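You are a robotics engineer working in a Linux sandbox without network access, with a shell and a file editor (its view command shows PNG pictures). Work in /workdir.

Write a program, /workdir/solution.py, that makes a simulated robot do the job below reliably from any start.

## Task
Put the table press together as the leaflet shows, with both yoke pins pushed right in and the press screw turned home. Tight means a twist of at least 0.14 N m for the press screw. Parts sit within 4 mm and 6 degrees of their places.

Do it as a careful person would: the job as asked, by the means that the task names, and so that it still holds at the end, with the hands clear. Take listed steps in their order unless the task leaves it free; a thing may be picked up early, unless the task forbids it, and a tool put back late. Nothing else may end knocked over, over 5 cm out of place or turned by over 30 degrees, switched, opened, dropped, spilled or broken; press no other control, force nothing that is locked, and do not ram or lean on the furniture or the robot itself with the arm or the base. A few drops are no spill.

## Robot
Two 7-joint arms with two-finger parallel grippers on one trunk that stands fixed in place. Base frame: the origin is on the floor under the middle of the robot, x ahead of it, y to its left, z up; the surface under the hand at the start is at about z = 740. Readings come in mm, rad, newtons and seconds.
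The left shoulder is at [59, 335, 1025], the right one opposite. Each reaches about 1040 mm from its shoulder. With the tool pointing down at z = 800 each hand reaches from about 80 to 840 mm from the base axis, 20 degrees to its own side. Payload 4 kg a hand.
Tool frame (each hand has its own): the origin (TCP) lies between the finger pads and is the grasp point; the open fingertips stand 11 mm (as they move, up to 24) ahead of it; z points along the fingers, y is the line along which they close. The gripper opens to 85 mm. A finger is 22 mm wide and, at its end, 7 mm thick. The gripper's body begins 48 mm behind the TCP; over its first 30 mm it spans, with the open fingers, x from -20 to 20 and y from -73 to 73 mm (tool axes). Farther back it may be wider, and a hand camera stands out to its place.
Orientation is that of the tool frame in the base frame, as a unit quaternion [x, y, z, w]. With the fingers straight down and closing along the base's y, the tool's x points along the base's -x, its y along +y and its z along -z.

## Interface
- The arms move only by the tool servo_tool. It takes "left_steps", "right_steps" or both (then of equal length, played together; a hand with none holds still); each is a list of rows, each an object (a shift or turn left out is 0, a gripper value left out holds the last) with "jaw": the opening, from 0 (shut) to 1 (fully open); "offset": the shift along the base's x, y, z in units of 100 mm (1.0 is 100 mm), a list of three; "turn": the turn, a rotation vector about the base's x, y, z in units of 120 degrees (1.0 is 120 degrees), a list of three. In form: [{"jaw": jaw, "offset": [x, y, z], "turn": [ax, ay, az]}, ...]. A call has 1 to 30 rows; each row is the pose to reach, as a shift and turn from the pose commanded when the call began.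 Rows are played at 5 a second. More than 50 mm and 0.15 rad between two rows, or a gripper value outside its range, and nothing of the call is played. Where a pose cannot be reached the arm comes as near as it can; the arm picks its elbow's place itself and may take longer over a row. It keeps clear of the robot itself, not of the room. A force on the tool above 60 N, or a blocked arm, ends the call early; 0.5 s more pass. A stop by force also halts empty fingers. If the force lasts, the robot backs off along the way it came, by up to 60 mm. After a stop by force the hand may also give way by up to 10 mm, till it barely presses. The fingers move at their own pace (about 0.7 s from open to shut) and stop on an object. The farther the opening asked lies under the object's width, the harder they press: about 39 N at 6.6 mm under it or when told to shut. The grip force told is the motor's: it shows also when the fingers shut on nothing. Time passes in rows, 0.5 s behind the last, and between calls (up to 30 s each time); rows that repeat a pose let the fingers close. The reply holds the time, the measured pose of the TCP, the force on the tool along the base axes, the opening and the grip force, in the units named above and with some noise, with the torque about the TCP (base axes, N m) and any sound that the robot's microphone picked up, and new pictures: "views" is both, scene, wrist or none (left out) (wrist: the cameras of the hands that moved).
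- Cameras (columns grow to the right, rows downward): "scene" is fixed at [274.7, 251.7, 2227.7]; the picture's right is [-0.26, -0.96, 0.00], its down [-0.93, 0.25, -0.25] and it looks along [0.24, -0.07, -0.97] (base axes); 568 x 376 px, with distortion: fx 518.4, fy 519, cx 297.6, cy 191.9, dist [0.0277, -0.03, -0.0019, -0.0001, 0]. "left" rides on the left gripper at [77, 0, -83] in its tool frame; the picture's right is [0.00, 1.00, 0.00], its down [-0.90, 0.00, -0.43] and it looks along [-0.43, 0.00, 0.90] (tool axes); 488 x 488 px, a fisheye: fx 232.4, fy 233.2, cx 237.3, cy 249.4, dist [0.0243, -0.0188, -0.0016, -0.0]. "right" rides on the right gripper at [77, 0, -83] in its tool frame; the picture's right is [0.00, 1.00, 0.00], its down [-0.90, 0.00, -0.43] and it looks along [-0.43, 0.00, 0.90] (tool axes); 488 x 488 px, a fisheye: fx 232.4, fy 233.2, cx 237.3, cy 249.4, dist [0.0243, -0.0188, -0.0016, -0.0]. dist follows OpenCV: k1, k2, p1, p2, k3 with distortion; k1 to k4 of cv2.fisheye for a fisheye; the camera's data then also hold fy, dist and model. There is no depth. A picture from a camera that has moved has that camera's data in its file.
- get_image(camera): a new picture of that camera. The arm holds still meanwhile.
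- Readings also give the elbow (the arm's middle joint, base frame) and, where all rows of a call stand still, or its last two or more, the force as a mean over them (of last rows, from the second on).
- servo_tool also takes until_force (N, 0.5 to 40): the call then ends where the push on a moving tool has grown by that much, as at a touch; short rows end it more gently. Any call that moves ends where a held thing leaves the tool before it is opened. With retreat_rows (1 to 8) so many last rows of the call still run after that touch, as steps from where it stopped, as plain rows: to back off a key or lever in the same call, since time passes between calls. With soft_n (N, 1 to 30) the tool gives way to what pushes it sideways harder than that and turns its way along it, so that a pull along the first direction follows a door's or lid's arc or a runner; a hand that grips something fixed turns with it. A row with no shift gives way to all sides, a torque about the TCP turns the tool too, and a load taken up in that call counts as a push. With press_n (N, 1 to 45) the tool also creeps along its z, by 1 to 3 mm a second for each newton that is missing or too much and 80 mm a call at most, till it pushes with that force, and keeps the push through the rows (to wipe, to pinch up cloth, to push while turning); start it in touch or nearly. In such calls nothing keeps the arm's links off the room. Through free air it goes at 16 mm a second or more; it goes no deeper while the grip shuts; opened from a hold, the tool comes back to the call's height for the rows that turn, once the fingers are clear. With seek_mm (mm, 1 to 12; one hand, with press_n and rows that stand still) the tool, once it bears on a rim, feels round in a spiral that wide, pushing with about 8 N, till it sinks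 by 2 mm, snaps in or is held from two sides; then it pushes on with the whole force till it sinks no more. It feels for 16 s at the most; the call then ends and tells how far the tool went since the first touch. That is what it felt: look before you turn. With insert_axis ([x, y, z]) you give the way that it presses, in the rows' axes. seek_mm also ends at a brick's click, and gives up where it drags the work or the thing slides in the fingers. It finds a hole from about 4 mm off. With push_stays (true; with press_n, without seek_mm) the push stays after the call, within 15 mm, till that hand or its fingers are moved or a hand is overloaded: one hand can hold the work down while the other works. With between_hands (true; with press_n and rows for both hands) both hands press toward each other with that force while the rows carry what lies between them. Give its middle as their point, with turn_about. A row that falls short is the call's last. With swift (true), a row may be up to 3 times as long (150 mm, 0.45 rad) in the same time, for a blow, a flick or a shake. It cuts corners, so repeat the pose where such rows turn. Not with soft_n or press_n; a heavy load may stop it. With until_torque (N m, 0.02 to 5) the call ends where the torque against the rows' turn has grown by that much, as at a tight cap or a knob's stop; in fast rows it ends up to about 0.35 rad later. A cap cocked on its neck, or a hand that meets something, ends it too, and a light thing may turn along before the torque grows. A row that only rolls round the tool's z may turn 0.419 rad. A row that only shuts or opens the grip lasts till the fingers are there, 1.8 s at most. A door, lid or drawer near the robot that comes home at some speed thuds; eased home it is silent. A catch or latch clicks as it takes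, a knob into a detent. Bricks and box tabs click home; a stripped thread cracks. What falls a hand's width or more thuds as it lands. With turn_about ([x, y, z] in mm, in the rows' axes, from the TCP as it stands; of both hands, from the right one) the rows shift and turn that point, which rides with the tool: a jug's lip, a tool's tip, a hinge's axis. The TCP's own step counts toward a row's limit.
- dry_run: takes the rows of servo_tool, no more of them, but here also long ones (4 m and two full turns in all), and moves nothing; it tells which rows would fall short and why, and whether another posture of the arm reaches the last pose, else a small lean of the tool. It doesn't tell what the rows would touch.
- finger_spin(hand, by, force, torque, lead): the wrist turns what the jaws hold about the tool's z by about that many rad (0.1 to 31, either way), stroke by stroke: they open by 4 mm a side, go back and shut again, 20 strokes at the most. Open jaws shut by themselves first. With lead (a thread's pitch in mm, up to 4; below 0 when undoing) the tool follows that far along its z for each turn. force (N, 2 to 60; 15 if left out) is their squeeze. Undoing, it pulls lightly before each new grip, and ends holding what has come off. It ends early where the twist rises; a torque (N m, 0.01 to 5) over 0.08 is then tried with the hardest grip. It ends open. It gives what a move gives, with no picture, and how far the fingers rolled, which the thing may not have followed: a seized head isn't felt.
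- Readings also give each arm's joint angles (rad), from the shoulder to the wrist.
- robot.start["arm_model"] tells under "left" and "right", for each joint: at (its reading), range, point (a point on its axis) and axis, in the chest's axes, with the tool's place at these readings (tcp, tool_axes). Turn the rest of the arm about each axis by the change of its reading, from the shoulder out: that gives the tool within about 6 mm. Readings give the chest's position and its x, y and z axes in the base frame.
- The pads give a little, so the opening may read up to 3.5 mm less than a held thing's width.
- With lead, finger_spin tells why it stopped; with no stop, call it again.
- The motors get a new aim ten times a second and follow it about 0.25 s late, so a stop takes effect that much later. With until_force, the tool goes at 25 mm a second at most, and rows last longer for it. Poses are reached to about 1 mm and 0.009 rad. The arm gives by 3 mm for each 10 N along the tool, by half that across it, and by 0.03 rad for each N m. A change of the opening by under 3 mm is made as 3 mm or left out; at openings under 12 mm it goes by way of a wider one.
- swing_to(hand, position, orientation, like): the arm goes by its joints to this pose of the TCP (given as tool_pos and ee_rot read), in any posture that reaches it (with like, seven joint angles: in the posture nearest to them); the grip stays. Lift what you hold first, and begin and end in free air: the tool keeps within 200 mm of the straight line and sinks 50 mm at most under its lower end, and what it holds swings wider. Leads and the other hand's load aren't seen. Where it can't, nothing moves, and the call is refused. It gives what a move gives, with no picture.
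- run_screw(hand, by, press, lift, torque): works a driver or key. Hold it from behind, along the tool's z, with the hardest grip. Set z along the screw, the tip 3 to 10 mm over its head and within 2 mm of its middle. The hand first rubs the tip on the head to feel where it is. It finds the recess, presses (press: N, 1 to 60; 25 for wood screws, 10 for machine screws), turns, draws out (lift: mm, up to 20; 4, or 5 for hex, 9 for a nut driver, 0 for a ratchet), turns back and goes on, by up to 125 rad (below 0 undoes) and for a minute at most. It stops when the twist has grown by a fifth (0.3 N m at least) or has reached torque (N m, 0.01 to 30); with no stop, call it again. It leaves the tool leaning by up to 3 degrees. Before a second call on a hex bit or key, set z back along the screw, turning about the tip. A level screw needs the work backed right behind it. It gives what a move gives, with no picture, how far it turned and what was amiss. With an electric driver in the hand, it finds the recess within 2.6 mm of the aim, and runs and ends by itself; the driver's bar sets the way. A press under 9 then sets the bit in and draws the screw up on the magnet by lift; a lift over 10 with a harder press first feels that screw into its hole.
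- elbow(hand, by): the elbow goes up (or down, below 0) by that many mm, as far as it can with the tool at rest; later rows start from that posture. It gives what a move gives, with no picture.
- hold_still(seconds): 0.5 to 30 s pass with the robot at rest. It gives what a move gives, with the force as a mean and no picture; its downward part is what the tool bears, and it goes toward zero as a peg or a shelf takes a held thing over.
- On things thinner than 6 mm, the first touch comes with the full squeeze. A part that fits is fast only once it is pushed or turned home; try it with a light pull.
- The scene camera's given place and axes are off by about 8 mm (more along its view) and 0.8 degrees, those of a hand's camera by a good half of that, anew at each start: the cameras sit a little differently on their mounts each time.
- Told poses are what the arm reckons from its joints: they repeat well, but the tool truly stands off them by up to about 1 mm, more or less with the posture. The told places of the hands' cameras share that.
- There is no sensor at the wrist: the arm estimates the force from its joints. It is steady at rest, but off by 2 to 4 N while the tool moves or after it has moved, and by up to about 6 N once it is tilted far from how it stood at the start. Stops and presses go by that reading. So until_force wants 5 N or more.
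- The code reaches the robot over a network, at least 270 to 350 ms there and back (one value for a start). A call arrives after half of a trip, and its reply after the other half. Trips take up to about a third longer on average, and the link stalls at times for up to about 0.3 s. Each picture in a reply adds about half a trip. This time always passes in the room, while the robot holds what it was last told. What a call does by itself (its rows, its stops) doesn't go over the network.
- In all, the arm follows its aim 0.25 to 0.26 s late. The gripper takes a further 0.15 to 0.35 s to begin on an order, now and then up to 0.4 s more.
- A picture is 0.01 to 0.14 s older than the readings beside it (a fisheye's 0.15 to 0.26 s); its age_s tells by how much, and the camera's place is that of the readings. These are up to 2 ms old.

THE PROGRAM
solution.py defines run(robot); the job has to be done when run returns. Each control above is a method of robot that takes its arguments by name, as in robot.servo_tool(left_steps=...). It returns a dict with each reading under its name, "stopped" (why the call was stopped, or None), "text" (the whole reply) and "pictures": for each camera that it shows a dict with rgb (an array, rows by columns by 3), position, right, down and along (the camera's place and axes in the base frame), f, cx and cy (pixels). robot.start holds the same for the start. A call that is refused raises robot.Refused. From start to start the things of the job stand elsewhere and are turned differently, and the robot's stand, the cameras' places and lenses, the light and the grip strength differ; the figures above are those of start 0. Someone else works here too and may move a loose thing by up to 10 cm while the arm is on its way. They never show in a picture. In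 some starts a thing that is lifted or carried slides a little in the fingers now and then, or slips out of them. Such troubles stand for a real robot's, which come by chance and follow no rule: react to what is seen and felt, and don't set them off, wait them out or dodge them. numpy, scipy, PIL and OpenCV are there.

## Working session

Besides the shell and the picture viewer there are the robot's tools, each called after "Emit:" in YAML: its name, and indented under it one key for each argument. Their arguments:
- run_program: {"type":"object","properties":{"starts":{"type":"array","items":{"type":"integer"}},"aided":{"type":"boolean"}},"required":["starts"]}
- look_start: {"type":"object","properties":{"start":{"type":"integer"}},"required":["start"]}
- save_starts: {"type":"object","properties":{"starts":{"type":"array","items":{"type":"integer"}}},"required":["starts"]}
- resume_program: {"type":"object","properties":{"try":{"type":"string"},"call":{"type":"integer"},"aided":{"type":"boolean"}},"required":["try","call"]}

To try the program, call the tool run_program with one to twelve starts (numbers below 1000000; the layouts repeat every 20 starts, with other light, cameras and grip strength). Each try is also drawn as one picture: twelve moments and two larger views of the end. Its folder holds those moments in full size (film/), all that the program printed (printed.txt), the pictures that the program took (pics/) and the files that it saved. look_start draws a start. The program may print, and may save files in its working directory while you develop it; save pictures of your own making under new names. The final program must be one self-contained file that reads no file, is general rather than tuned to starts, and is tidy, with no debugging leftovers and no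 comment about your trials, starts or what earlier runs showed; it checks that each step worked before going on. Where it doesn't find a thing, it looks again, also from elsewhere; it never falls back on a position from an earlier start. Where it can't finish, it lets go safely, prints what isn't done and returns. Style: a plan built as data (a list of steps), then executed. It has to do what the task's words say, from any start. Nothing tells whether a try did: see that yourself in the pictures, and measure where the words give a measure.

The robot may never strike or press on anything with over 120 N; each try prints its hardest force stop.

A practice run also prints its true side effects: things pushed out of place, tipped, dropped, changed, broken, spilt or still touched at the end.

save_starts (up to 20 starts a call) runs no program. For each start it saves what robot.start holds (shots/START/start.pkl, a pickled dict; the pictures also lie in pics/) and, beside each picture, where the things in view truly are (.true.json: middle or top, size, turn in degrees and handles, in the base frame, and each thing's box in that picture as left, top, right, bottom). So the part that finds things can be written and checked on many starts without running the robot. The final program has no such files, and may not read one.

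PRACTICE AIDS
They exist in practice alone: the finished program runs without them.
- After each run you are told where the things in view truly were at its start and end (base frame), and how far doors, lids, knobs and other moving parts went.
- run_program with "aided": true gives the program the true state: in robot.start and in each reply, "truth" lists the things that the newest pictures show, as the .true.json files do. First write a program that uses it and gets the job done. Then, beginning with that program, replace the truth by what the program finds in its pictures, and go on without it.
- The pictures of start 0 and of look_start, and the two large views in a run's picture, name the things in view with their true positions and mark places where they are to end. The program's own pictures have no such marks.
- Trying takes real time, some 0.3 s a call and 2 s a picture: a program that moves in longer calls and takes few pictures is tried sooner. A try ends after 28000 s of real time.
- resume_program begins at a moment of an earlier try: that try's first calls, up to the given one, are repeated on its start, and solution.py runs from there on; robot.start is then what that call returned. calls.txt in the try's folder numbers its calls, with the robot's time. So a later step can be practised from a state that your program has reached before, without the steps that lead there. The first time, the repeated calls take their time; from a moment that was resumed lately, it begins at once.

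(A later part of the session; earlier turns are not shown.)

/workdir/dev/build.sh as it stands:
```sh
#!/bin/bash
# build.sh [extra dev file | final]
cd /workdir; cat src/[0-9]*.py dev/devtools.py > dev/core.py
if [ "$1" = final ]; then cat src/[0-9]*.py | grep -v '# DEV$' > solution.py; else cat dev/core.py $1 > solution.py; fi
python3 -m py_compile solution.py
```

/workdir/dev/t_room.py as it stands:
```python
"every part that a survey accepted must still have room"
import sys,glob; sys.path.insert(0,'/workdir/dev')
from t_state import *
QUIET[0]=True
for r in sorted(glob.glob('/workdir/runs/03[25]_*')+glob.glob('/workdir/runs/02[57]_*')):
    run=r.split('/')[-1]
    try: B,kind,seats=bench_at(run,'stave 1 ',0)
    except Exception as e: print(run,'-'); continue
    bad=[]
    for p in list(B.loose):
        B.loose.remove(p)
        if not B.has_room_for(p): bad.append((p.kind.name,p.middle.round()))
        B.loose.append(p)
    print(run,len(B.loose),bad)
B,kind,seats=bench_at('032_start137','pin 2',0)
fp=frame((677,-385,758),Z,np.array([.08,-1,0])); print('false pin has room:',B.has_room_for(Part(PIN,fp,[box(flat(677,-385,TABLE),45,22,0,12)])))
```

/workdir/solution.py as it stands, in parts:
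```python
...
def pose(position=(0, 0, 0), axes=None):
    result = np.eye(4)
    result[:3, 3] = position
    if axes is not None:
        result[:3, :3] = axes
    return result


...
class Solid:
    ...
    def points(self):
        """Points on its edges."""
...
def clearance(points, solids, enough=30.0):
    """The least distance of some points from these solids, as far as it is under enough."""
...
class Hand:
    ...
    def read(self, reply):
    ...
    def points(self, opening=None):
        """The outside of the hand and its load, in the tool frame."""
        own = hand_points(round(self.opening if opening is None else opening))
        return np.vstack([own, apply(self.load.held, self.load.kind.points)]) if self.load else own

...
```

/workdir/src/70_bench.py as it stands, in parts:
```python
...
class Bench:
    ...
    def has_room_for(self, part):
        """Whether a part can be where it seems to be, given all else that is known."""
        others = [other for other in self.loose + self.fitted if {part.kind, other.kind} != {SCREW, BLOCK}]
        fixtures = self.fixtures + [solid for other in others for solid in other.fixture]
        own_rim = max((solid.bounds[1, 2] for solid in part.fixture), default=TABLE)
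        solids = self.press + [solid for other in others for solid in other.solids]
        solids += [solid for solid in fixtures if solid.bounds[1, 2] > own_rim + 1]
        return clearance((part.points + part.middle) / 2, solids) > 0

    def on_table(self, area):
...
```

View /workdir/v/fix.png

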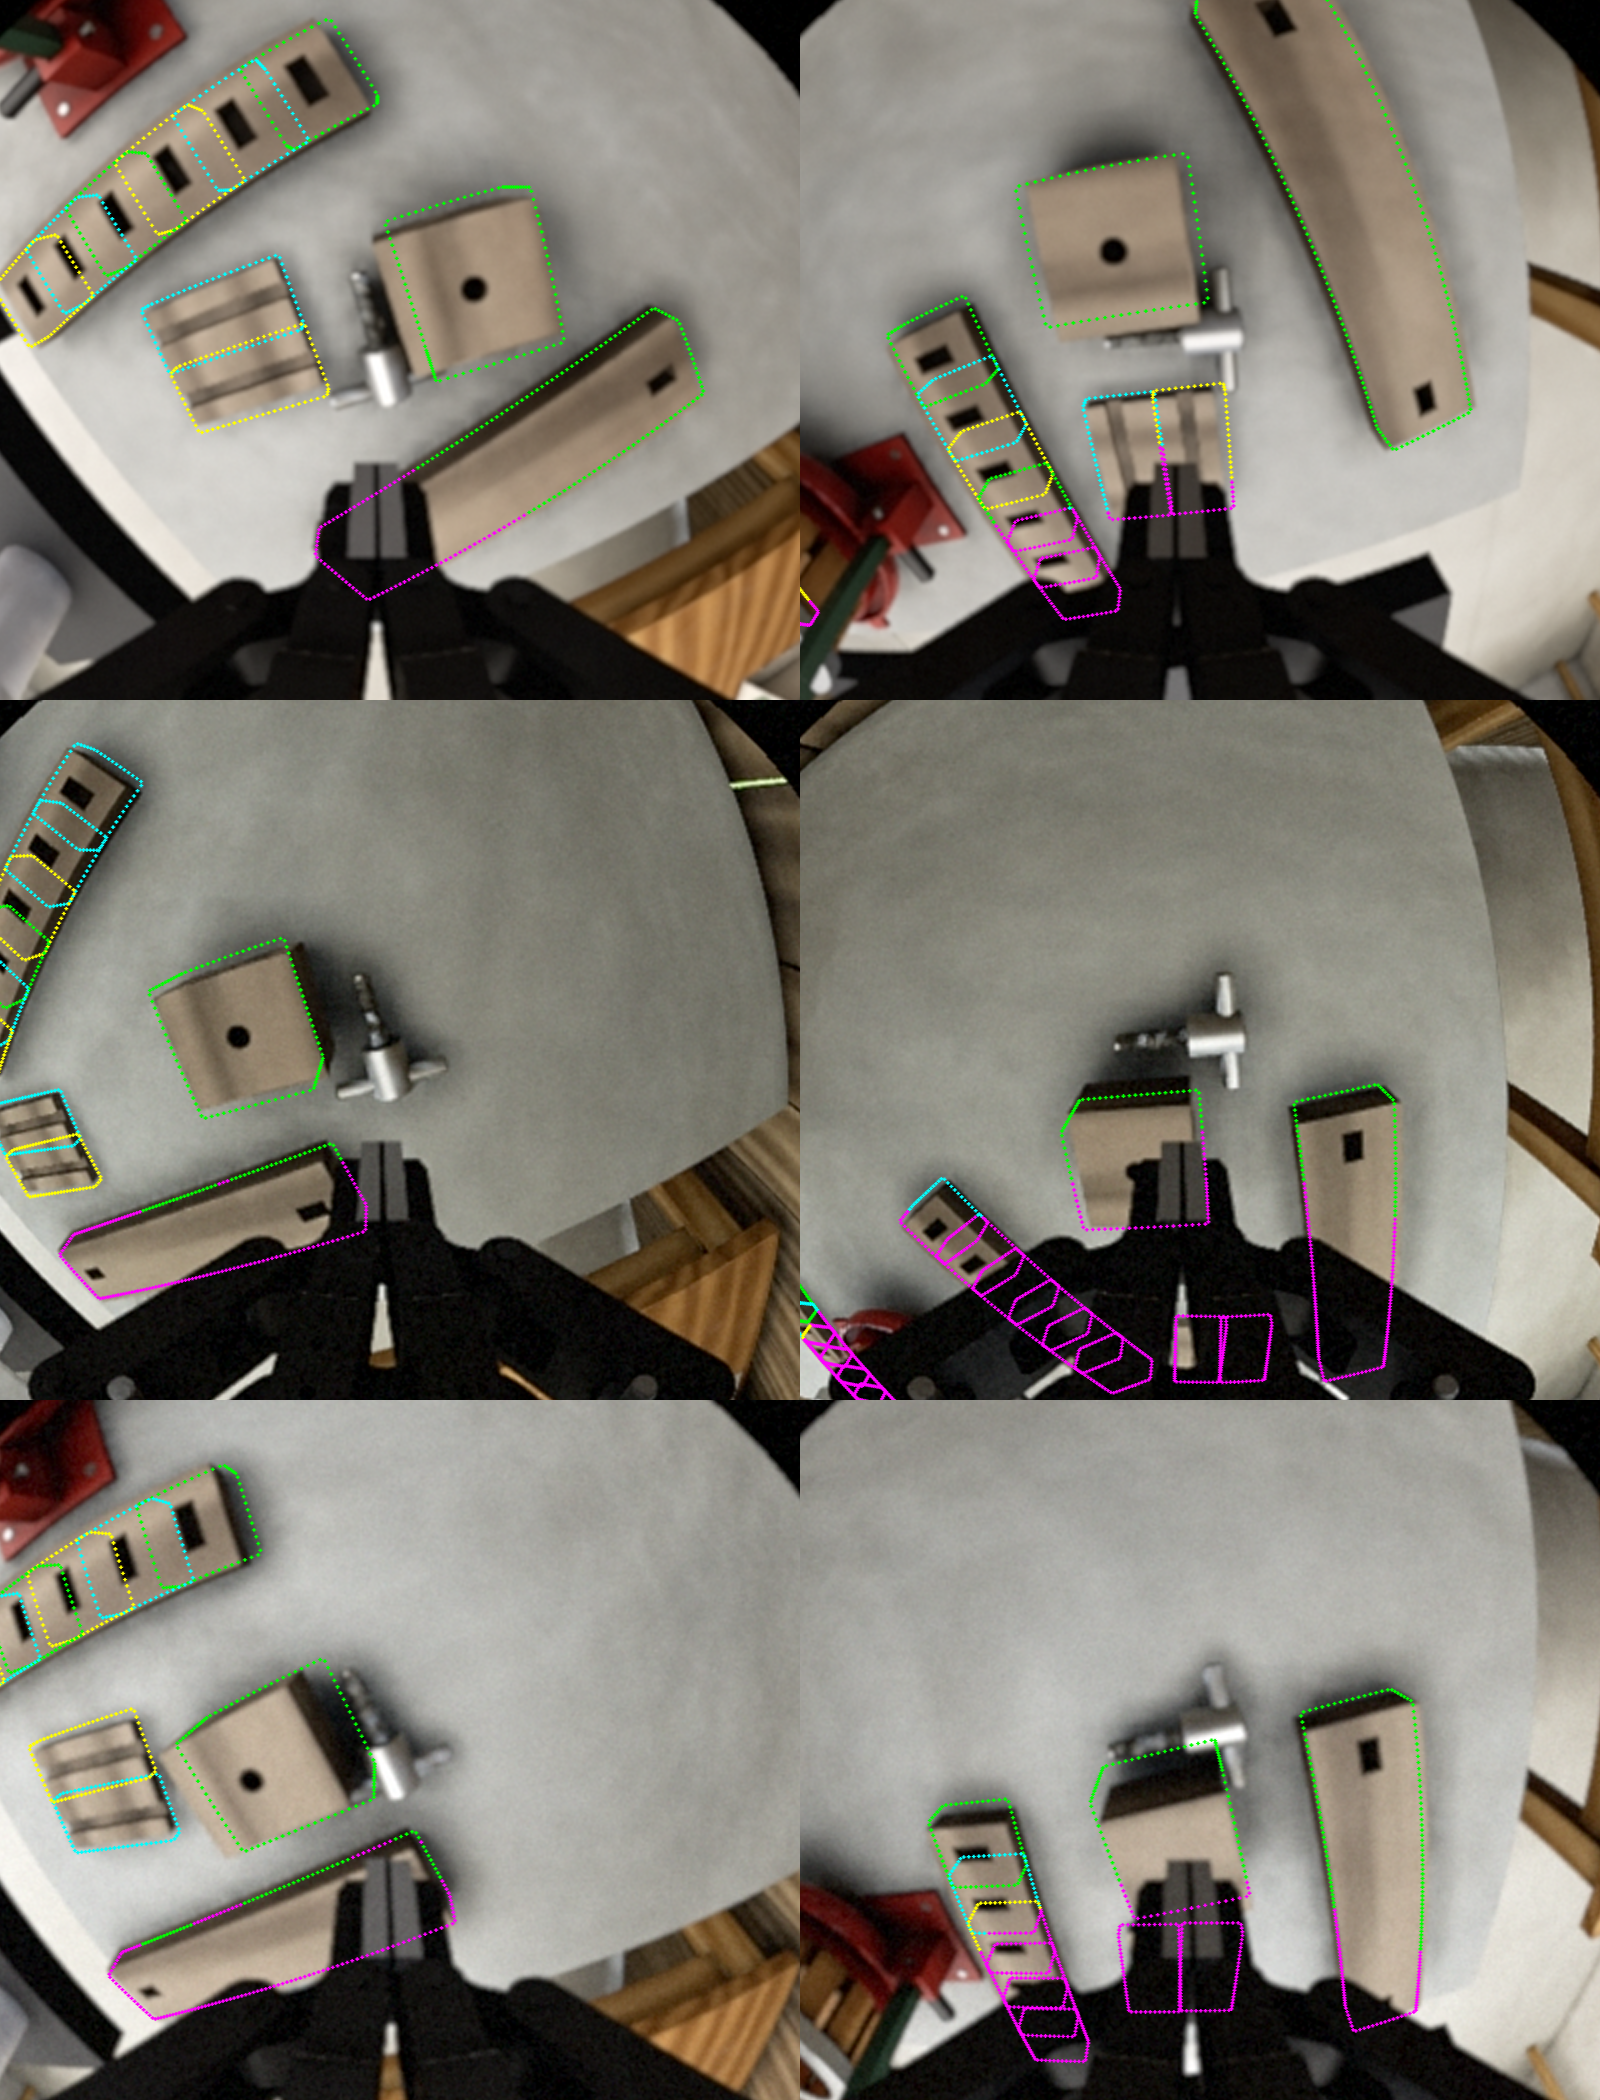

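```bash
cd /workdir && python3 - <<'E'
p='src/70_bench.py'; s=open(p).read()
old='''        return clearance((part.points + part.middle) / 2, solids) > 0
'''
new='''        cores = [(part.points + part.middle) / 2] + [(solid.points() + solid.pose[:3, 3]) / 2 for solid in part.fixture]
        return clearance(np.vstack(cores), solids) > 0
'''
assert old in s
s=s.replace(old,new); open(p,'w').write(s)
E
sed -i "s/box(flat(677,-385,TABLE),/box(flat(677,-385,TABLE,-85),/" dev/t_room.py; dev/build.sh; cd dev; python3 t_room.py | grep -v '19 \[\]'; cd ..; dev/build.sh final; awk 'length>130{print FILENAME": "FNR": "length}' solution.py; grep -n "trace\|TAG\|DEV\|note(" solution.py; python3 -m pyflakes solution.py 2>&1 | head; wc -l solution.py
```

```text
false pin has room: False
python3.13: No module named pyflakes
2419 solution.py
```

```bash
cd /workdir && dev/build.sh && rm -rf bak/src_041 && cp -r src bak/src_041 && tail -3 solution.py
```

```text
        traceback.print_exc(); trace("CRASH", traceback.format_exc()[-600:])
    trace("END real", round(time.time() - t0), "cpu", round(time.process_time()))
    pickle.dump(dict(log=LOG, hands=state(BENCH[0])["hands"], points=POINTS, end=state(BENCH[0])), open("log.pkl", "wb"))
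```

Emit:
run_program:
  starts: [236,237,239,256,257,259,277,279,220,221,225,222]

```text
start 236: the program ran to its end; ended at 1354 s after 578 calls; force stops 0; side effects: none; picture: runs/041_start236/film.png
truly, at the start (base frame, mm): oak stave middle [372.0, 328.0, 796.0], turned -95.0 degrees; oak stave middle [414.0, 325.0, 796.0], turned -95.0 degrees; oak stave middle [455.0, 321.0, 796.0], turned -95.0 degrees; oak stave middle [497.0, 318.0, 796.0], turned -95.0 degrees; oak stave middle [539.0, 314.0, 796.0], turned -95.0 degrees; oak stave middle [581.0, 311.0, 796.0], turned -95.0 degrees; oak stave middle [451.0, -95.0, 796.0], turned -70.0 degrees; oak stave middle [490.0, -80.0, 796.0], turned -70.0 degrees; oak stave middle [530.0, -66.0, 796.0], turned -70.0 degrees; oak stave middle [569.0, -51.0, 796.0], turned -70.0 degrees; oak stave middle [608.0, -37.0, 796.0], turned -70.0 degrees; oak stave middle [648.0, -22.0, 796.0], turned -70.0 degrees; yoke pin middle [444.0, -177.0, 758.0], turned -107.0 degrees; yoke pin middle [431.0, -219.0, 758.0], turned -107.0 degrees; top hoop middle [453.0, 580.0, 749.0], turned 9.0 degrees; pressing plate middle [626.0, 450.0, 787.0], turned -104.0 degrees
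truly, at the end (base frame, mm): oak stave middle [458.0, 176.0, 835.0], turned -151.0 degrees; oak stave middle [554.0, 120.0, 835.0], turned 90.0 degrees; oak stave middle [545.0, 88.0, 835.0], turned 60.0 degrees; oak stave middle [490.0, 184.0, 835.0], turned 0.0 degrees; oak stave middle [458.0, 65.0, 835.0], turned -30.0 degrees; oak stave middle [435.0, 152.0, 835.0], turned 59.0 degrees; oak stave middle [435.0, 88.0, 835.0], turned 120.0 degrees; oak stave middle [426.0, 120.0, 835.0], turned 90.0 degrees; oak stave middle [490.0, 57.0, 835.0], turned 0.0 degrees; oak stave middle [545.0, 152.0, 835.0], turned -60.0 degrees; yoke pin middle [473.0, 236.0, 786.0], turned -90.0 degrees; yoke pin middle [473.0, 5.0, 786.0], turned -91.0 degrees; top hoop middle [491.0, 120.0, 879.0], turned -51.0 degrees; pressing plate middle [489.0, 120.0, 854.0], turned 166.0 degrees; press yoke middle [490.0, 120.0, 858.0], turned 90.0 degrees; press screw middle [490.0, 120.0, 942.0], turned 165.0 degrees
the press is assembled

start 237: the program ran to its end; ended at 1497 s after 610 calls; force stops 0; side effects: none; picture: runs/041_start237/film.png
truly, at the start (base frame, mm): oak stave middle [342.0, 271.0, 796.0], turned -95.0 degrees; oak stave middle [383.0, 267.0, 796.0], turned -95.0 degrees; oak stave middle [425.0, 264.0, 796.0], turned -95.0 degrees; oak stave middle [467.0, 261.0, 796.0], turned -95.0 degrees; oak stave middle [509.0, 257.0, 796.0], turned -95.0 degrees; oak stave middle [551.0, 254.0, 796.0], turned -95.0 degrees; oak stave middle [323.0, -141.0, 796.0], turned -90.0 degrees; oak stave middle [365.0, -141.0, 796.0], turned -90.0 degrees; oak stave middle [407.0, -141.0, 796.0], turned -90.0 degrees; oak stave middle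 [449.0, -140.0, 796.0], turned -90.0 degrees; oak stave middle [491.0, -140.0, 796.0], turned -90.0 degrees; oak stave middle [533.0, -140.0, 796.0], turned -90.0 degrees; yoke pin middle [421.0, -224.0, 758.0], turned -100.0 degrees; yoke pin middle [414.0, -268.0, 758.0], turned -100.0 degrees; top hoop middle [399.0, 478.0, 749.0], turned -179.0 degrees; pressing plate middle [578.0, 477.0, 787.0], turned -2.0 degrees
truly, at the end (base frame, mm): oak stave middle [496.0, 38.0, 835.0], turned 60.0 degrees; oak stave middle [385.0, 38.0, 835.0], turned -60.0 degrees; oak stave middle [408.0, 15.0, 835.0], turned -30.0 degrees; oak stave middle [440.0, 6.0, 835.0], turned 0.0 degrees; oak stave middle [385.0, 102.0, 835.0], turned -120.0 degrees; oak stave middle [495.0, 102.0, 835.0], turned -60.0 degrees; oak stave middle [440.0, 134.0, 835.0], turned 0.0 degrees; oak stave middle [408.0, 126.0, 835.0], turned -150.0 degrees; oak stave middle [504.0, 70.0, 835.0], turned 90.0 degrees; oak stave middle [376.0, 70.0, 835.0], turned 90.0 degrees; yoke pin middle [423.0, 186.0, 786.0], turned -91.0 degrees; yoke pin middle [423.0, -46.0, 786.0], turned -89.0 degrees; top hoop middle [440.0, 70.0, 879.0], turned -179.0 degrees; pressing plate middle [439.0, 70.0, 854.0], turned -120.0 degrees; press yoke middle [440.0, 70.0, 858.0], turned 90.0 degrees; press screw middle [440.0, 70.0, 942.0], turned 148.0 degrees
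put the pressing plate inside: the pressing plate slipped out of the left hand
the press is assembled

start 239: the program ran to its end; ended at 1652 s after 656 calls; force stops 0; side effects: none; picture: runs/041_start239/film.png
truly, at the start (base frame, mm): oak stave middle [426.0, 375.0, 796.0], turned -100.0 degrees; oak stave middle [467.0, 368.0, 796.0], turned -100.0 degrees; oak stave middle [509.0, 361.0, 796.0], turned -100.0 degrees; oak stave middle [550.0, 354.0, 796.0], turned -100.0 degrees; oak stave middle [592.0, 347.0, 796.0], turned -100.0 degrees; oak stave middle [633.0, 340.0, 796.0], turned -100.0 degrees; oak stave middle [369.0, -13.0, 796.0], turned -94.0 degrees; oak stave middle [411.0, -16.0, 796.0], turned -94.0 degrees; oak stave middle [453.0, -19.0, 796.0], turned -94.0 degrees; oak stave middle [494.0, -22.0, 796.0], turned -94.0 degrees; oak stave middle [536.0, -25.0, 796.0], turned -94.0 degrees; oak stave middle [578.0, -28.0, 796.0], turned -94.0 degrees; yoke pin middle [442.0, -121.0, 758.0], turned -99.0 degrees; yoke pin middle [435.0, -164.0, 758.0], turned -99.0 degrees; top hoop middle [409.0, 520.0, 749.0], turned 179.0 degrees; pressing plate middle [565.0, 485.0, 787.0], turned -173.0 degrees
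truly, at the end (base frame, mm): oak stave middle [522.0, 225.0, 835.0], turned -30.0 degrees; oak stave middle [554.0, 170.0, 835.0], turned 90.0 degrees; oak stave middle [545.0, 202.0, 835.0], turned -60.0 degrees; oak stave middle [545.0, 138.0, 835.0], turned 60.0 degrees; oak stave middle [490.0, 234.0, 835.0], turned 0.0 degrees; oak stave middle [490.0, 106.0, 835.0], turned -180.0 degrees; oak stave middle [434.0, 138.0, 835.0], turned 120.0 degrees; oak stave middle [435.0, 202.0, 835.0], turned -120.0 degrees; oak stave middle [426.0, 170.0, 835.0], turned -90.0 degrees; yoke pin middle [473.0, 286.0, 786.0], turned -90.0 degrees; yoke pin middle [473.0, 54.0, 786.0], turned -89.0 degrees; top hoop middle [491.0, 169.0, 879.0], turned 146.0 degrees; pressing plate middle [490.0, 170.0, 854.0], turned 96.0 degrees; press yoke middle [490.0, 170.0, 858.0], turned 90.0 degrees; press screw middle [490.0, 170.0, 942.0], turned 155.0 degrees; slotted block middle [530.0, 358.0, 752.0], turned -100.0 degrees
push pin 1 right in: the pin is not where it was
the press is assembled

start 256: the program ran to its end; ended at 1575 s after 673 calls; force stops 0; side effects: none; picture: runs/041_start256/film.png
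truly, at the start (base frame, mm): oak stave middle [372.0, 328.0, 796.0], turned -95.0 degrees; oak stave middle [414.0, 325.0, 796.0], turned -95.0 degrees; oak stave middle [455.0, 321.0, 796.0], turned -95.0 degrees; oak stave middle [497.0, 318.0, 796.0], turned -95.0 degrees; oak stave middle [539.0, 314.0, 796.0], turned -95.0 degrees; oak stave middle [581.0, 311.0, 796.0], turned -95.0 degrees; oak stave middle [451.0, -95.0, 796.0], turned -70.0 degrees; oak stave middle [490.0, -80.0, 796.0], turned -70.0 degrees; oak stave middle [530.0, -66.0, 796.0], turned -70.0 degrees; oak stave middle [569.0, -51.0, 796.0], turned -70.0 degrees; oak stave middle [608.0, -37.0, 796.0], turned -70.0 degrees; oak stave middle [648.0, -22.0, 796.0], turned -70.0 degrees; yoke pin middle [444.0, -177.0, 758.0], turned -107.0 degrees; yoke pin middle [431.0, -219.0, 758.0], turned -107.0 degrees; top hoop middle [453.0, 580.0, 749.0], turned 9.0 degrees; pressing plate middle [626.0, 450.0, 787.0], turned -104.0 degrees
truly, at the end (base frame, mm): oak stave middle [554.0, 120.0, 835.0], turned 90.0 degrees; oak stave middle [545.0, 152.0, 835.0], turned -60.0 degrees; oak stave middle [545.0, 88.0, 835.0], turned 60.0 degrees; oak stave middle [490.0, 184.0, 835.0], turned 0.0 degrees; oak stave middle [490.0, 56.0, 835.0], turned 0.0 degrees; oak stave middle [434.0, 152.0, 835.0], turned 60.0 degrees; oak stave middle [435.0, 88.0, 835.0], turned -60.0 degrees; oak stave middle [426.0, 120.0, 835.0], turned 90.0 degrees; yoke pin middle [473.0, 236.0, 786.0], turned -90.0 degrees; yoke pin middle [473.0, 5.0, 786.0], turned -89.0 degrees; top hoop middle [491.0, 120.0, 879.0], turned 129.0 degrees; pressing plate middle [489.0, 121.0, 854.0], turned 162.0 degrees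; press yoke middle [490.0, 120.0, 858.0], turned 90.0 degrees; press screw middle [490.0, 120.0, 942.0], turned -174.0 degrees; yoke stand middle [519.0, -329.0, 755.0], turned -5.0 degrees; slotted block middle [476.0, 320.0, 752.0], turned -95.0 degrees
the press is assembled

start 257: the program ran to its end; ended at 1379 s after 577 calls; force stops 0; side effects: none; picture: runs/041_start257/film.png
truly, at the start (base frame, mm): oak stave middle [342.0, 271.0, 796.0], turned -95.0 degrees; oak stave middle [383.0, 267.0, 796.0], turned -95.0 degrees; oak stave middle [425.0, 264.0, 796.0], turned -95.0 degrees; oak stave middle [467.0, 261.0, 796.0], turned -95.0 degrees; oak stave middle [509.0, 257.0, 796.0], turned -95.0 degrees; oak stave middle [551.0, 254.0, 796.0], turned -95.0 degrees; oak stave middle [323.0, -141.0, 796.0], turned -90.0 degrees; oak stave middle [365.0, -141.0, 796.0], turned -90.0 degrees; oak stave middle [407.0, -141.0, 796.0], turned -90.0 degrees; oak stave middle [449.0, -140.0, 796.0], turned -90.0 degrees; oak stave middle [491.0, -140.0, 796.0], turned -90.0 degrees; oak stave middle [533.0, -140.0, 796.0], turned -90.0 degrees; yoke pin middle [421.0, -224.0, 758.0], turned -100.0 degrees; yoke pin middle [414.0, -268.0, 758.0], turned -100.0 degrees; top hoop middle [399.0, 478.0, 749.0], turned -179.0 degrees; pressing plate middle [578.0, 477.0, 787.0], turned -2.0 degrees
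truly, at the end (base frame, mm): oak stave middle [408.0, 15.0, 835.0], turned -30.0 degrees; oak stave middle [504.0, 70.0, 835.0], turned -90.0 degrees; oak stave middle [384.0, 38.0, 835.0], turned -61.0 degrees; oak stave middle [496.0, 102.0, 835.0], turned -60.0 degrees; oak stave middle [495.0, 38.0, 835.0], turned 60.0 degrees; oak stave middle [440.0, 6.0, 835.0], turned 0.0 degrees; oak stave middle [408.0, 126.0, 835.0], turned -149.0 degrees; oak stave middle [376.0, 70.0, 835.0], turned -91.0 degrees; oak stave middle [384.0, 102.0, 835.0], turned 60.0 degrees; oak stave middle [440.0, 134.0, 835.0], turned -180.0 degrees; yoke pin middle [423.0, -46.0, 786.0], turned -90.0 degrees; yoke pin middle [423.0, 186.0, 786.0], turned -90.0 degrees; top hoop middle [440.0, 70.0, 879.0], turned 120.0 degrees; pressing plate middle [441.0, 69.0, 854.0], turned -87.0 degrees; press yoke middle [440.0, 70.0, 858.0], turned 90.0 degrees; press screw middle [440.0, 70.0, 942.0], turned 138.0 degrees
the press is assembled

start 259: the program ran to its end; ended at 1466 s after 578 calls; force stops 0; side effects: none; picture: runs/041_start259/film.png
truly, at the start (base frame, mm): oak stave middle [426.0, 375.0, 796.0], turned -100.0 degrees; oak stave middle [468.0, 368.0, 796.0], turned -100.0 degrees; oak stave middle [509.0, 361.0, 796.0], turned -100.0 degrees; oak stave middle [550.0, 354.0, 796.0], turned -100.0 degrees; oak stave middle [592.0, 347.0, 796.0], turned -100.0 degrees; oak stave middle [633.0, 340.0, 796.0], turned -100.0 degrees; oak stave middle [369.0, -14.0, 796.0], turned -94.0 degrees; oak stave middle [411.0, -16.0, 796.0], turned -94.0 degrees; oak stave middle [453.0, -19.0, 796.0], turned -94.0 degrees; oak stave middle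 [494.0, -22.0, 796.0], turned -94.0 degrees; oak stave middle [536.0, -25.0, 796.0], turned -94.0 degrees; oak stave middle [578.0, -28.0, 796.0], turned -94.0 degrees; yoke pin middle [442.0, -121.0, 758.0], turned -99.0 degrees; yoke pin middle [435.0, -164.0, 758.0], turned -99.0 degrees; top hoop middle [409.0, 520.0, 749.0], turned 179.0 degrees; pressing plate middle [565.0, 485.0, 787.0], turned -173.0 degrees
truly, at the end (base frame, mm): oak stave middle [545.0, 202.0, 835.0], turned -60.0 degrees; oak stave middle [554.0, 170.0, 835.0], turned 90.0 degrees; oak stave middle [545.0, 138.0, 835.0], turned 60.0 degrees; oak stave middle [490.0, 234.0, 835.0], turned 0.0 degrees; oak stave middle [435.0, 202.0, 835.0], turned -120.0 degrees; oak stave middle [426.0, 170.0, 835.0], turned -90.0 degrees; oak stave middle [435.0, 138.0, 835.0], turned -60.0 degrees; oak stave middle [490.0, 106.0, 835.0], turned 0.0 degrees; yoke pin middle [473.0, 286.0, 786.0], turned -90.0 degrees; yoke pin middle [473.0, 55.0, 786.0], turned -91.0 degrees; top hoop middle [490.0, 170.0, 879.0], turned 148.0 degrees; pressing plate middle [489.0, 169.0, 854.0], turned 97.0 degrees; press yoke middle [490.0, 170.0, 858.0], turned 90.0 degrees; press screw middle [490.0, 170.0, 942.0], turned 154.0 degrees; slotted block middle [528.0, 358.0, 752.0], turned -100.0 degrees
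the press is assembled

start 277: the program ran to its end; ended at 1432 s after 596 calls; force stops 0; side effects: none; picture: runs/041_start277/film.png
truly, at the start (base frame, mm): oak stave middle [342.0, 271.0, 796.0], turned -95.0 degrees; oak stave middle [384.0, 267.0, 796.0], turned -95.0 degrees; oak stave middle [425.0, 264.0, 796.0], turned -95.0 degrees; oak stave middle [467.0, 261.0, 796.0], turned -95.0 degrees; oak stave middle [509.0, 257.0, 796.0], turned -95.0 degrees; oak stave middle [551.0, 254.0, 796.0], turned -95.0 degrees; oak stave middle [323.0, -141.0, 796.0], turned -90.0 degrees; oak stave middle [365.0, -141.0, 796.0], turned -90.0 degrees; oak stave middle [407.0, -141.0, 796.0], turned -90.0 degrees; oak stave middle [449.0, -141.0, 796.0], turned -90.0 degrees; oak stave middle [491.0, -140.0, 796.0], turned -90.0 degrees; oak stave middle [533.0, -140.0, 796.0], turned -90.0 degrees; yoke pin middle [421.0, -224.0, 758.0], turned -100.0 degrees; yoke pin middle [414.0, -268.0, 758.0], turned -100.0 degrees; top hoop middle [399.0, 478.0, 749.0], turned -179.0 degrees; pressing plate middle [579.0, 476.0, 787.0], turned -2.0 degrees
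truly, at the end (base frame, mm): oak stave middle [385.0, 102.0, 835.0], turned -118.0 degrees; oak stave middle [472.0, 15.0, 835.0], turned -150.0 degrees; oak stave middle [408.0, 126.0, 835.0], turned -150.0 degrees; oak stave middle [440.0, 134.0, 835.0], turned 0.0 degrees; oak stave middle [495.0, 38.0, 835.0], turned 60.0 degrees; oak stave middle [440.0, 6.0, 835.0], turned 0.0 degrees; oak stave middle [495.0, 102.0, 835.0], turned -60.0 degrees; oak stave middle [472.0, 125.0, 835.0], turned -30.0 degrees; oak stave middle [385.0, 38.0, 835.0], turned -60.0 degrees; oak stave middle [408.0, 15.0, 835.0], turned -30.0 degrees; oak stave middle [376.0, 70.0, 835.0], turned 90.0 degrees; yoke pin middle [423.0, -45.0, 786.0], turned -91.0 degrees; yoke pin middle [423.0, 186.0, 786.0], turned -90.0 degrees; top hoop middle [440.0, 70.0, 879.0], turned -146.0 degrees; pressing plate middle [441.0, 70.0, 854.0], turned -92.0 degrees; press yoke middle [440.0, 70.0, 858.0], turned 90.0 degrees
the press is assembled

start 279: the program ran to its end; ended at 1389 s after 558 calls; force stops 0; side effects: none; picture: runs/041_start279/film.png
truly, at the start (base frame, mm): oak stave middle [426.0, 375.0, 796.0], turned -100.0 degrees; oak stave middle [468.0, 368.0, 796.0], turned -100.0 degrees; oak stave middle [509.0, 361.0, 796.0], turned -100.0 degrees; oak stave middle [550.0, 354.0, 796.0], turned -100.0 degrees; oak stave middle [592.0, 347.0, 796.0], turned -100.0 degrees; oak stave middle [633.0, 340.0, 796.0], turned -100.0 degrees; oak stave middle [369.0, -14.0, 796.0], turned -94.0 degrees; oak stave middle [411.0, -16.0, 796.0], turned -94.0 degrees; oak stave middle [453.0, -19.0, 796.0], turned -94.0 degrees; oak stave middle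 [494.0, -22.0, 796.0], turned -94.0 degrees; oak stave middle [536.0, -25.0, 796.0], turned -94.0 degrees; oak stave middle [578.0, -28.0, 796.0], turned -94.0 degrees; yoke pin middle [442.0, -121.0, 758.0], turned -99.0 degrees; yoke pin middle [435.0, -164.0, 758.0], turned -99.0 degrees; top hoop middle [409.0, 520.0, 749.0], turned 179.0 degrees; pressing plate middle [565.0, 485.0, 787.0], turned -173.0 degrees
truly, at the end (base frame, mm): oak stave middle [545.0, 202.0, 835.0], turned -60.0 degrees; oak stave middle [554.0, 170.0, 835.0], turned 90.0 degrees; oak stave middle [545.0, 138.0, 835.0], turned 60.0 degrees; oak stave middle [458.0, 225.0, 835.0], turned -150.0 degrees; oak stave middle [522.0, 225.0, 835.0], turned -30.0 degrees; oak stave middle [490.0, 234.0, 835.0], turned 0.0 degrees; oak stave middle [435.0, 202.0, 835.0], turned -121.0 degrees; oak stave middle [490.0, 106.0, 835.0], turned -180.0 degrees; oak stave middle [435.0, 138.0, 835.0], turned 120.0 degrees; oak stave middle [426.0, 170.0, 835.0], turned -90.0 degrees; yoke pin middle [473.0, 54.0, 786.0], turned -89.0 degrees; yoke pin middle [473.0, 286.0, 786.0], turned -89.0 degrees; top hoop middle [490.0, 170.0, 879.0], turned 148.0 degrees; pressing plate middle [490.0, 169.0, 854.0], turned 97.0 degrees; press yoke middle [490.0, 170.0, 858.0], turned 90.0 degrees; press screw middle [490.0, 170.0, 942.0], turned 136.0 degrees
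the press is assembled

start 220: the program ran to its end; ended at 2162 s after 766 calls; force stops 0; side effects: none; picture: runs/041_start220/film.png
truly, at the start (base frame, mm): oak stave middle [552.0, 328.0, 796.0], turned -82.0 degrees; oak stave middle [593.0, 334.0, 796.0], turned -82.0 degrees; oak stave middle [635.0, 340.0, 796.0], turned -82.0 degrees; oak stave middle [677.0, 345.0, 796.0], turned -82.0 degrees; oak stave middle [718.0, 351.0, 796.0], turned -82.0 degrees; oak stave middle [760.0, 357.0, 796.0], turned -82.0 degrees; oak stave middle [462.0, -99.0, 796.0], turned -94.0 degrees; oak stave middle [504.0, -102.0, 796.0], turned -94.0 degrees; oak stave middle [546.0, -105.0, 796.0], turned -94.0 degrees; oak stave middle [587.0, -107.0, 796.0], turned -94.0 degrees; oak stave middle [629.0, -110.0, 796.0], turned -94.0 degrees; oak stave middle [671.0, -113.0, 796.0], turned -94.0 degrees; yoke pin middle [556.0, -182.0, 758.0], turned -95.0 degrees; yoke pin middle [551.0, -226.0, 758.0], turned -95.0 degrees; top hoop middle [532.0, 543.0, 749.0], turned 179.0 degrees; pressing plate middle [740.0, 600.0, 787.0], turned 110.0 degrees
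truly, at the end (base frame, mm): oak stave middle [645.0, 152.0, 835.0], turned -60.0 degrees; oak stave middle [622.0, 176.0, 835.0], turned -29.0 degrees; oak stave middle [590.0, 184.0, 835.0], turned 0.0 degrees; oak stave middle [654.0, 120.0, 835.0], turned 90.0 degrees; oak stave middle [622.0, 65.0, 835.0], turned 29.0 degrees; oak stave middle [645.0, 88.0, 835.0], turned -120.0 degrees; yoke pin middle [573.0, 236.0, 786.0], turned -91.0 degrees; yoke pin middle [573.0, 5.0, 786.0], turned -89.0 degrees; top hoop middle [590.0, 120.0, 879.0], turned -60.0 degrees; pressing plate middle [590.0, 118.0, 854.0], turned -98.0 degrees; press yoke middle [590.0, 120.0, 858.0], turned 90.0 degrees; press screw middle [590.0, 120.0, 942.0], turned -90.0 degrees; yoke stand middle [601.0, -349.0, 755.0], turned 16.0 degrees
put the press screw into the nut: the press screw slipped out of the right hand
put the press screw into the nut: the fingers missed the press screw: they stood 0.0 mm apart
put the press screw into the nut: the press screw is not felt where it was seen
put the press screw into the nut: the press screw is not where it was
put the press screw into the nut: the press screw is not felt where it was seen
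the press is assembled

start 221: the program ran to its end; ended at 1382 s after 584 calls; force stops 0; side effects: none; picture: runs/041_start221/film.png
truly, at the start (base frame, mm): oak stave middle [463.0, 404.0, 796.0], turned -111.0 degrees; oak stave middle [503.0, 389.0, 796.0], turned -111.0 degrees; oak stave middle [542.0, 374.0, 796.0], turned -111.0 degrees; oak stave middle [581.0, 359.0, 796.0], turned -111.0 degrees; oak stave middle [620.0, 344.0, 796.0], turned -111.0 degrees; oak stave middle [659.0, 329.0, 796.0], turned -111.0 degrees; oak stave middle [464.0, -60.0, 796.0], turned -67.0 degrees; oak stave middle [502.0, -43.0, 796.0], turned -67.0 degrees; oak stave middle [541.0, -27.0, 796.0], turned -67.0 degrees; oak stave middle [580.0, -10.0, 796.0], turned -67.0 degrees; oak stave middle [618.0, 7.0, 796.0], turned -67.0 degrees; oak stave middle [657.0, 23.0, 796.0], turned -67.0 degrees; yoke pin middle [423.0, -137.0, 758.0], turned -89.0 degrees; yoke pin middle [424.0, -181.0, 758.0], turned -89.0 degrees; top hoop middle [443.0, 612.0, 749.0], turned 31.0 degrees; pressing plate middle [643.0, 534.0, 787.0], turned -113.0 degrees
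truly, at the end (base frame, mm): oak stave middle [522.0, 115.0, 835.0], turned -150.0 degrees; oak stave middle [522.0, 226.0, 835.0], turned -30.0 degrees; oak stave middle [554.0, 170.0, 835.0], turned 90.0 degrees; oak stave middle [458.0, 226.0, 835.0], turned -150.0 degrees; oak stave middle [545.0, 202.0, 835.0], turned -60.0 degrees; oak stave middle [490.0, 106.0, 835.0], turned 0.0 degrees; oak stave middle [435.0, 202.0, 835.0], turned 60.0 degrees; oak stave middle [435.0, 138.0, 835.0], turned -60.0 degrees; oak stave middle [426.0, 170.0, 835.0], turned 90.0 degrees; oak stave middle [490.0, 234.0, 835.0], turned 0.0 degrees; yoke pin middle [473.0, 285.0, 786.0], turned -90.0 degrees; yoke pin middle [473.0, 54.0, 786.0], turned -90.0 degrees; top hoop middle [490.0, 170.0, 879.0], turned 120.0 degrees; pressing plate middle [491.0, 171.0, 854.0], turned -112.0 degrees; press yoke middle [490.0, 170.0, 858.0], turned 90.0 degrees; press screw middle [490.0, 170.0, 942.0], turned 89.0 degrees
the press is assembled

start 225: the program ran to its end; ended at 1400 s after 586 calls; force stops 0; side effects: none; picture: runs/041_start225/film.png
truly, at the start (base frame, mm): oak stave middle [369.0, 266.0, 796.0], turned -88.0 degrees; oak stave middle [411.0, 267.0, 796.0], turned -88.0 degrees; oak stave middle [453.0, 269.0, 796.0], turned -88.0 degrees; oak stave middle [495.0, 271.0, 796.0], turned -88.0 degrees; oak stave middle [537.0, 273.0, 796.0], turned -88.0 degrees; oak stave middle [579.0, 274.0, 796.0], turned -88.0 degrees; oak stave middle [417.0, -141.0, 796.0], turned -95.0 degrees; oak stave middle [459.0, -145.0, 796.0], turned -95.0 degrees; oak stave middle [501.0, -148.0, 796.0], turned -95.0 degrees; oak stave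 middle [543.0, -152.0, 796.0], turned -95.0 degrees; oak stave middle [585.0, -155.0, 796.0], turned -95.0 degrees; oak stave middle [626.0, -159.0, 796.0], turned -95.0 degrees; yoke pin middle [400.0, -238.0, 758.0], turned -99.0 degrees; yoke pin middle [393.0, -281.0, 758.0], turned -99.0 degrees; top hoop middle [552.0, 440.0, 749.0], turned 160.0 degrees; pressing plate middle [626.0, 77.0, 787.0], turned 104.0 degrees
truly, at the end (base frame, mm): oak stave middle [545.0, 38.0, 835.0], turned -120.0 degrees; oak stave middle [522.0, 15.0, 835.0], turned -150.0 degrees; oak stave middle [435.0, 38.0, 835.0], turned -60.0 degrees; oak stave middle [458.0, 15.0, 835.0], turned -30.0 degrees; oak stave middle [490.0, 6.0, 835.0], turned 0.0 degrees; oak stave middle [522.0, 126.0, 835.0], turned -30.0 degrees; oak stave middle [426.0, 70.0, 835.0], turned -90.0 degrees; oak stave middle [434.0, 102.0, 835.0], turned 60.0 degrees; oak stave middle [554.0, 70.0, 835.0], turned 90.0 degrees; oak stave middle [490.0, 134.0, 835.0], turned 180.0 degrees; yoke pin middle [473.0, -45.0, 786.0], turned -89.0 degrees; yoke pin middle [473.0, 186.0, 786.0], turned -90.0 degrees; top hoop middle [490.0, 70.0, 879.0], turned 159.0 degrees; pressing plate middle [492.0, 72.0, 854.0], turned 14.0 degrees; press yoke middle [490.0, 70.0, 858.0], turned 90.0 degrees; press screw middle [490.0, 70.0, 942.0], turned -75.0 degrees
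the press is assembled

start 222: the program ran to its end; ended at 1359 s after 576 calls; force stops 0; side effects: none; picture: runs/041_start222/film.png
truly, at the start (base frame, mm): oak stave middle [405.0, 286.0, 796.0], turned -104.0 degrees; oak stave middle [446.0, 276.0, 796.0], turned -104.0 degrees; oak stave middle [487.0, 266.0, 796.0], turned -104.0 degrees; oak stave middle [528.0, 256.0, 796.0], turned -104.0 degrees; oak stave middle [568.0, 246.0, 796.0], turned -104.0 degrees; oak stave middle [609.0, 236.0, 796.0], turned -104.0 degrees; oak stave middle [371.0, -157.0, 796.0], turned -82.0 degrees; oak stave middle [413.0, -152.0, 796.0], turned -82.0 degrees; oak stave middle [454.0, -146.0, 796.0], turned -82.0 degrees; oak stave middle [496.0, -140.0, 796.0], turned -82.0 degrees; oak stave middle [537.0, -135.0, 796.0], turned -82.0 degrees; oak stave middle [579.0, -129.0, 796.0], turned -82.0 degrees; yoke pin middle [401.0, -228.0, 758.0], turned -90.0 degrees; yoke pin middle [401.0, -272.0, 758.0], turned -90.0 degrees; top hoop middle [385.0, 471.0, 749.0], turned -102.0 degrees; pressing plate middle [612.0, 472.0, 787.0], turned 132.0 degrees
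truly, at the end (base frame, mm): oak stave middle [385.0, 38.0, 835.0], turned -60.0 degrees; oak stave middle [440.0, 134.0, 835.0], turned 0.0 degrees; oak stave middle [504.0, 70.0, 835.0], turned -90.0 degrees; oak stave middle [440.0, 6.0, 835.0], turned 0.0 degrees; oak stave middle [495.0, 38.0, 835.0], turned 60.0 degrees; oak stave middle [385.0, 102.0, 835.0], turned 60.0 degrees; oak stave middle [408.0, 15.0, 835.0], turned -30.0 degrees; oak stave middle [408.0, 125.0, 835.0], turned 31.0 degrees; oak stave middle [376.0, 70.0, 835.0], turned 90.0 degrees; yoke pin middle [423.0, 186.0, 786.0], turned -90.0 degrees; yoke pin middle [423.0, -45.0, 786.0], turned -90.0 degrees; top hoop middle [441.0, 70.0, 879.0], turned 139.0 degrees; pressing plate middle [439.0, 70.0, 854.0], turned 43.0 degrees; press yoke middle [440.0, 70.0, 859.0], turned 90.0 degrees; press screw middle [440.0, 70.0, 942.0], turned 106.0 degrees; yoke stand middle [532.0, -364.0, 755.0], turned 9.0 degrees
the press is assembled
```

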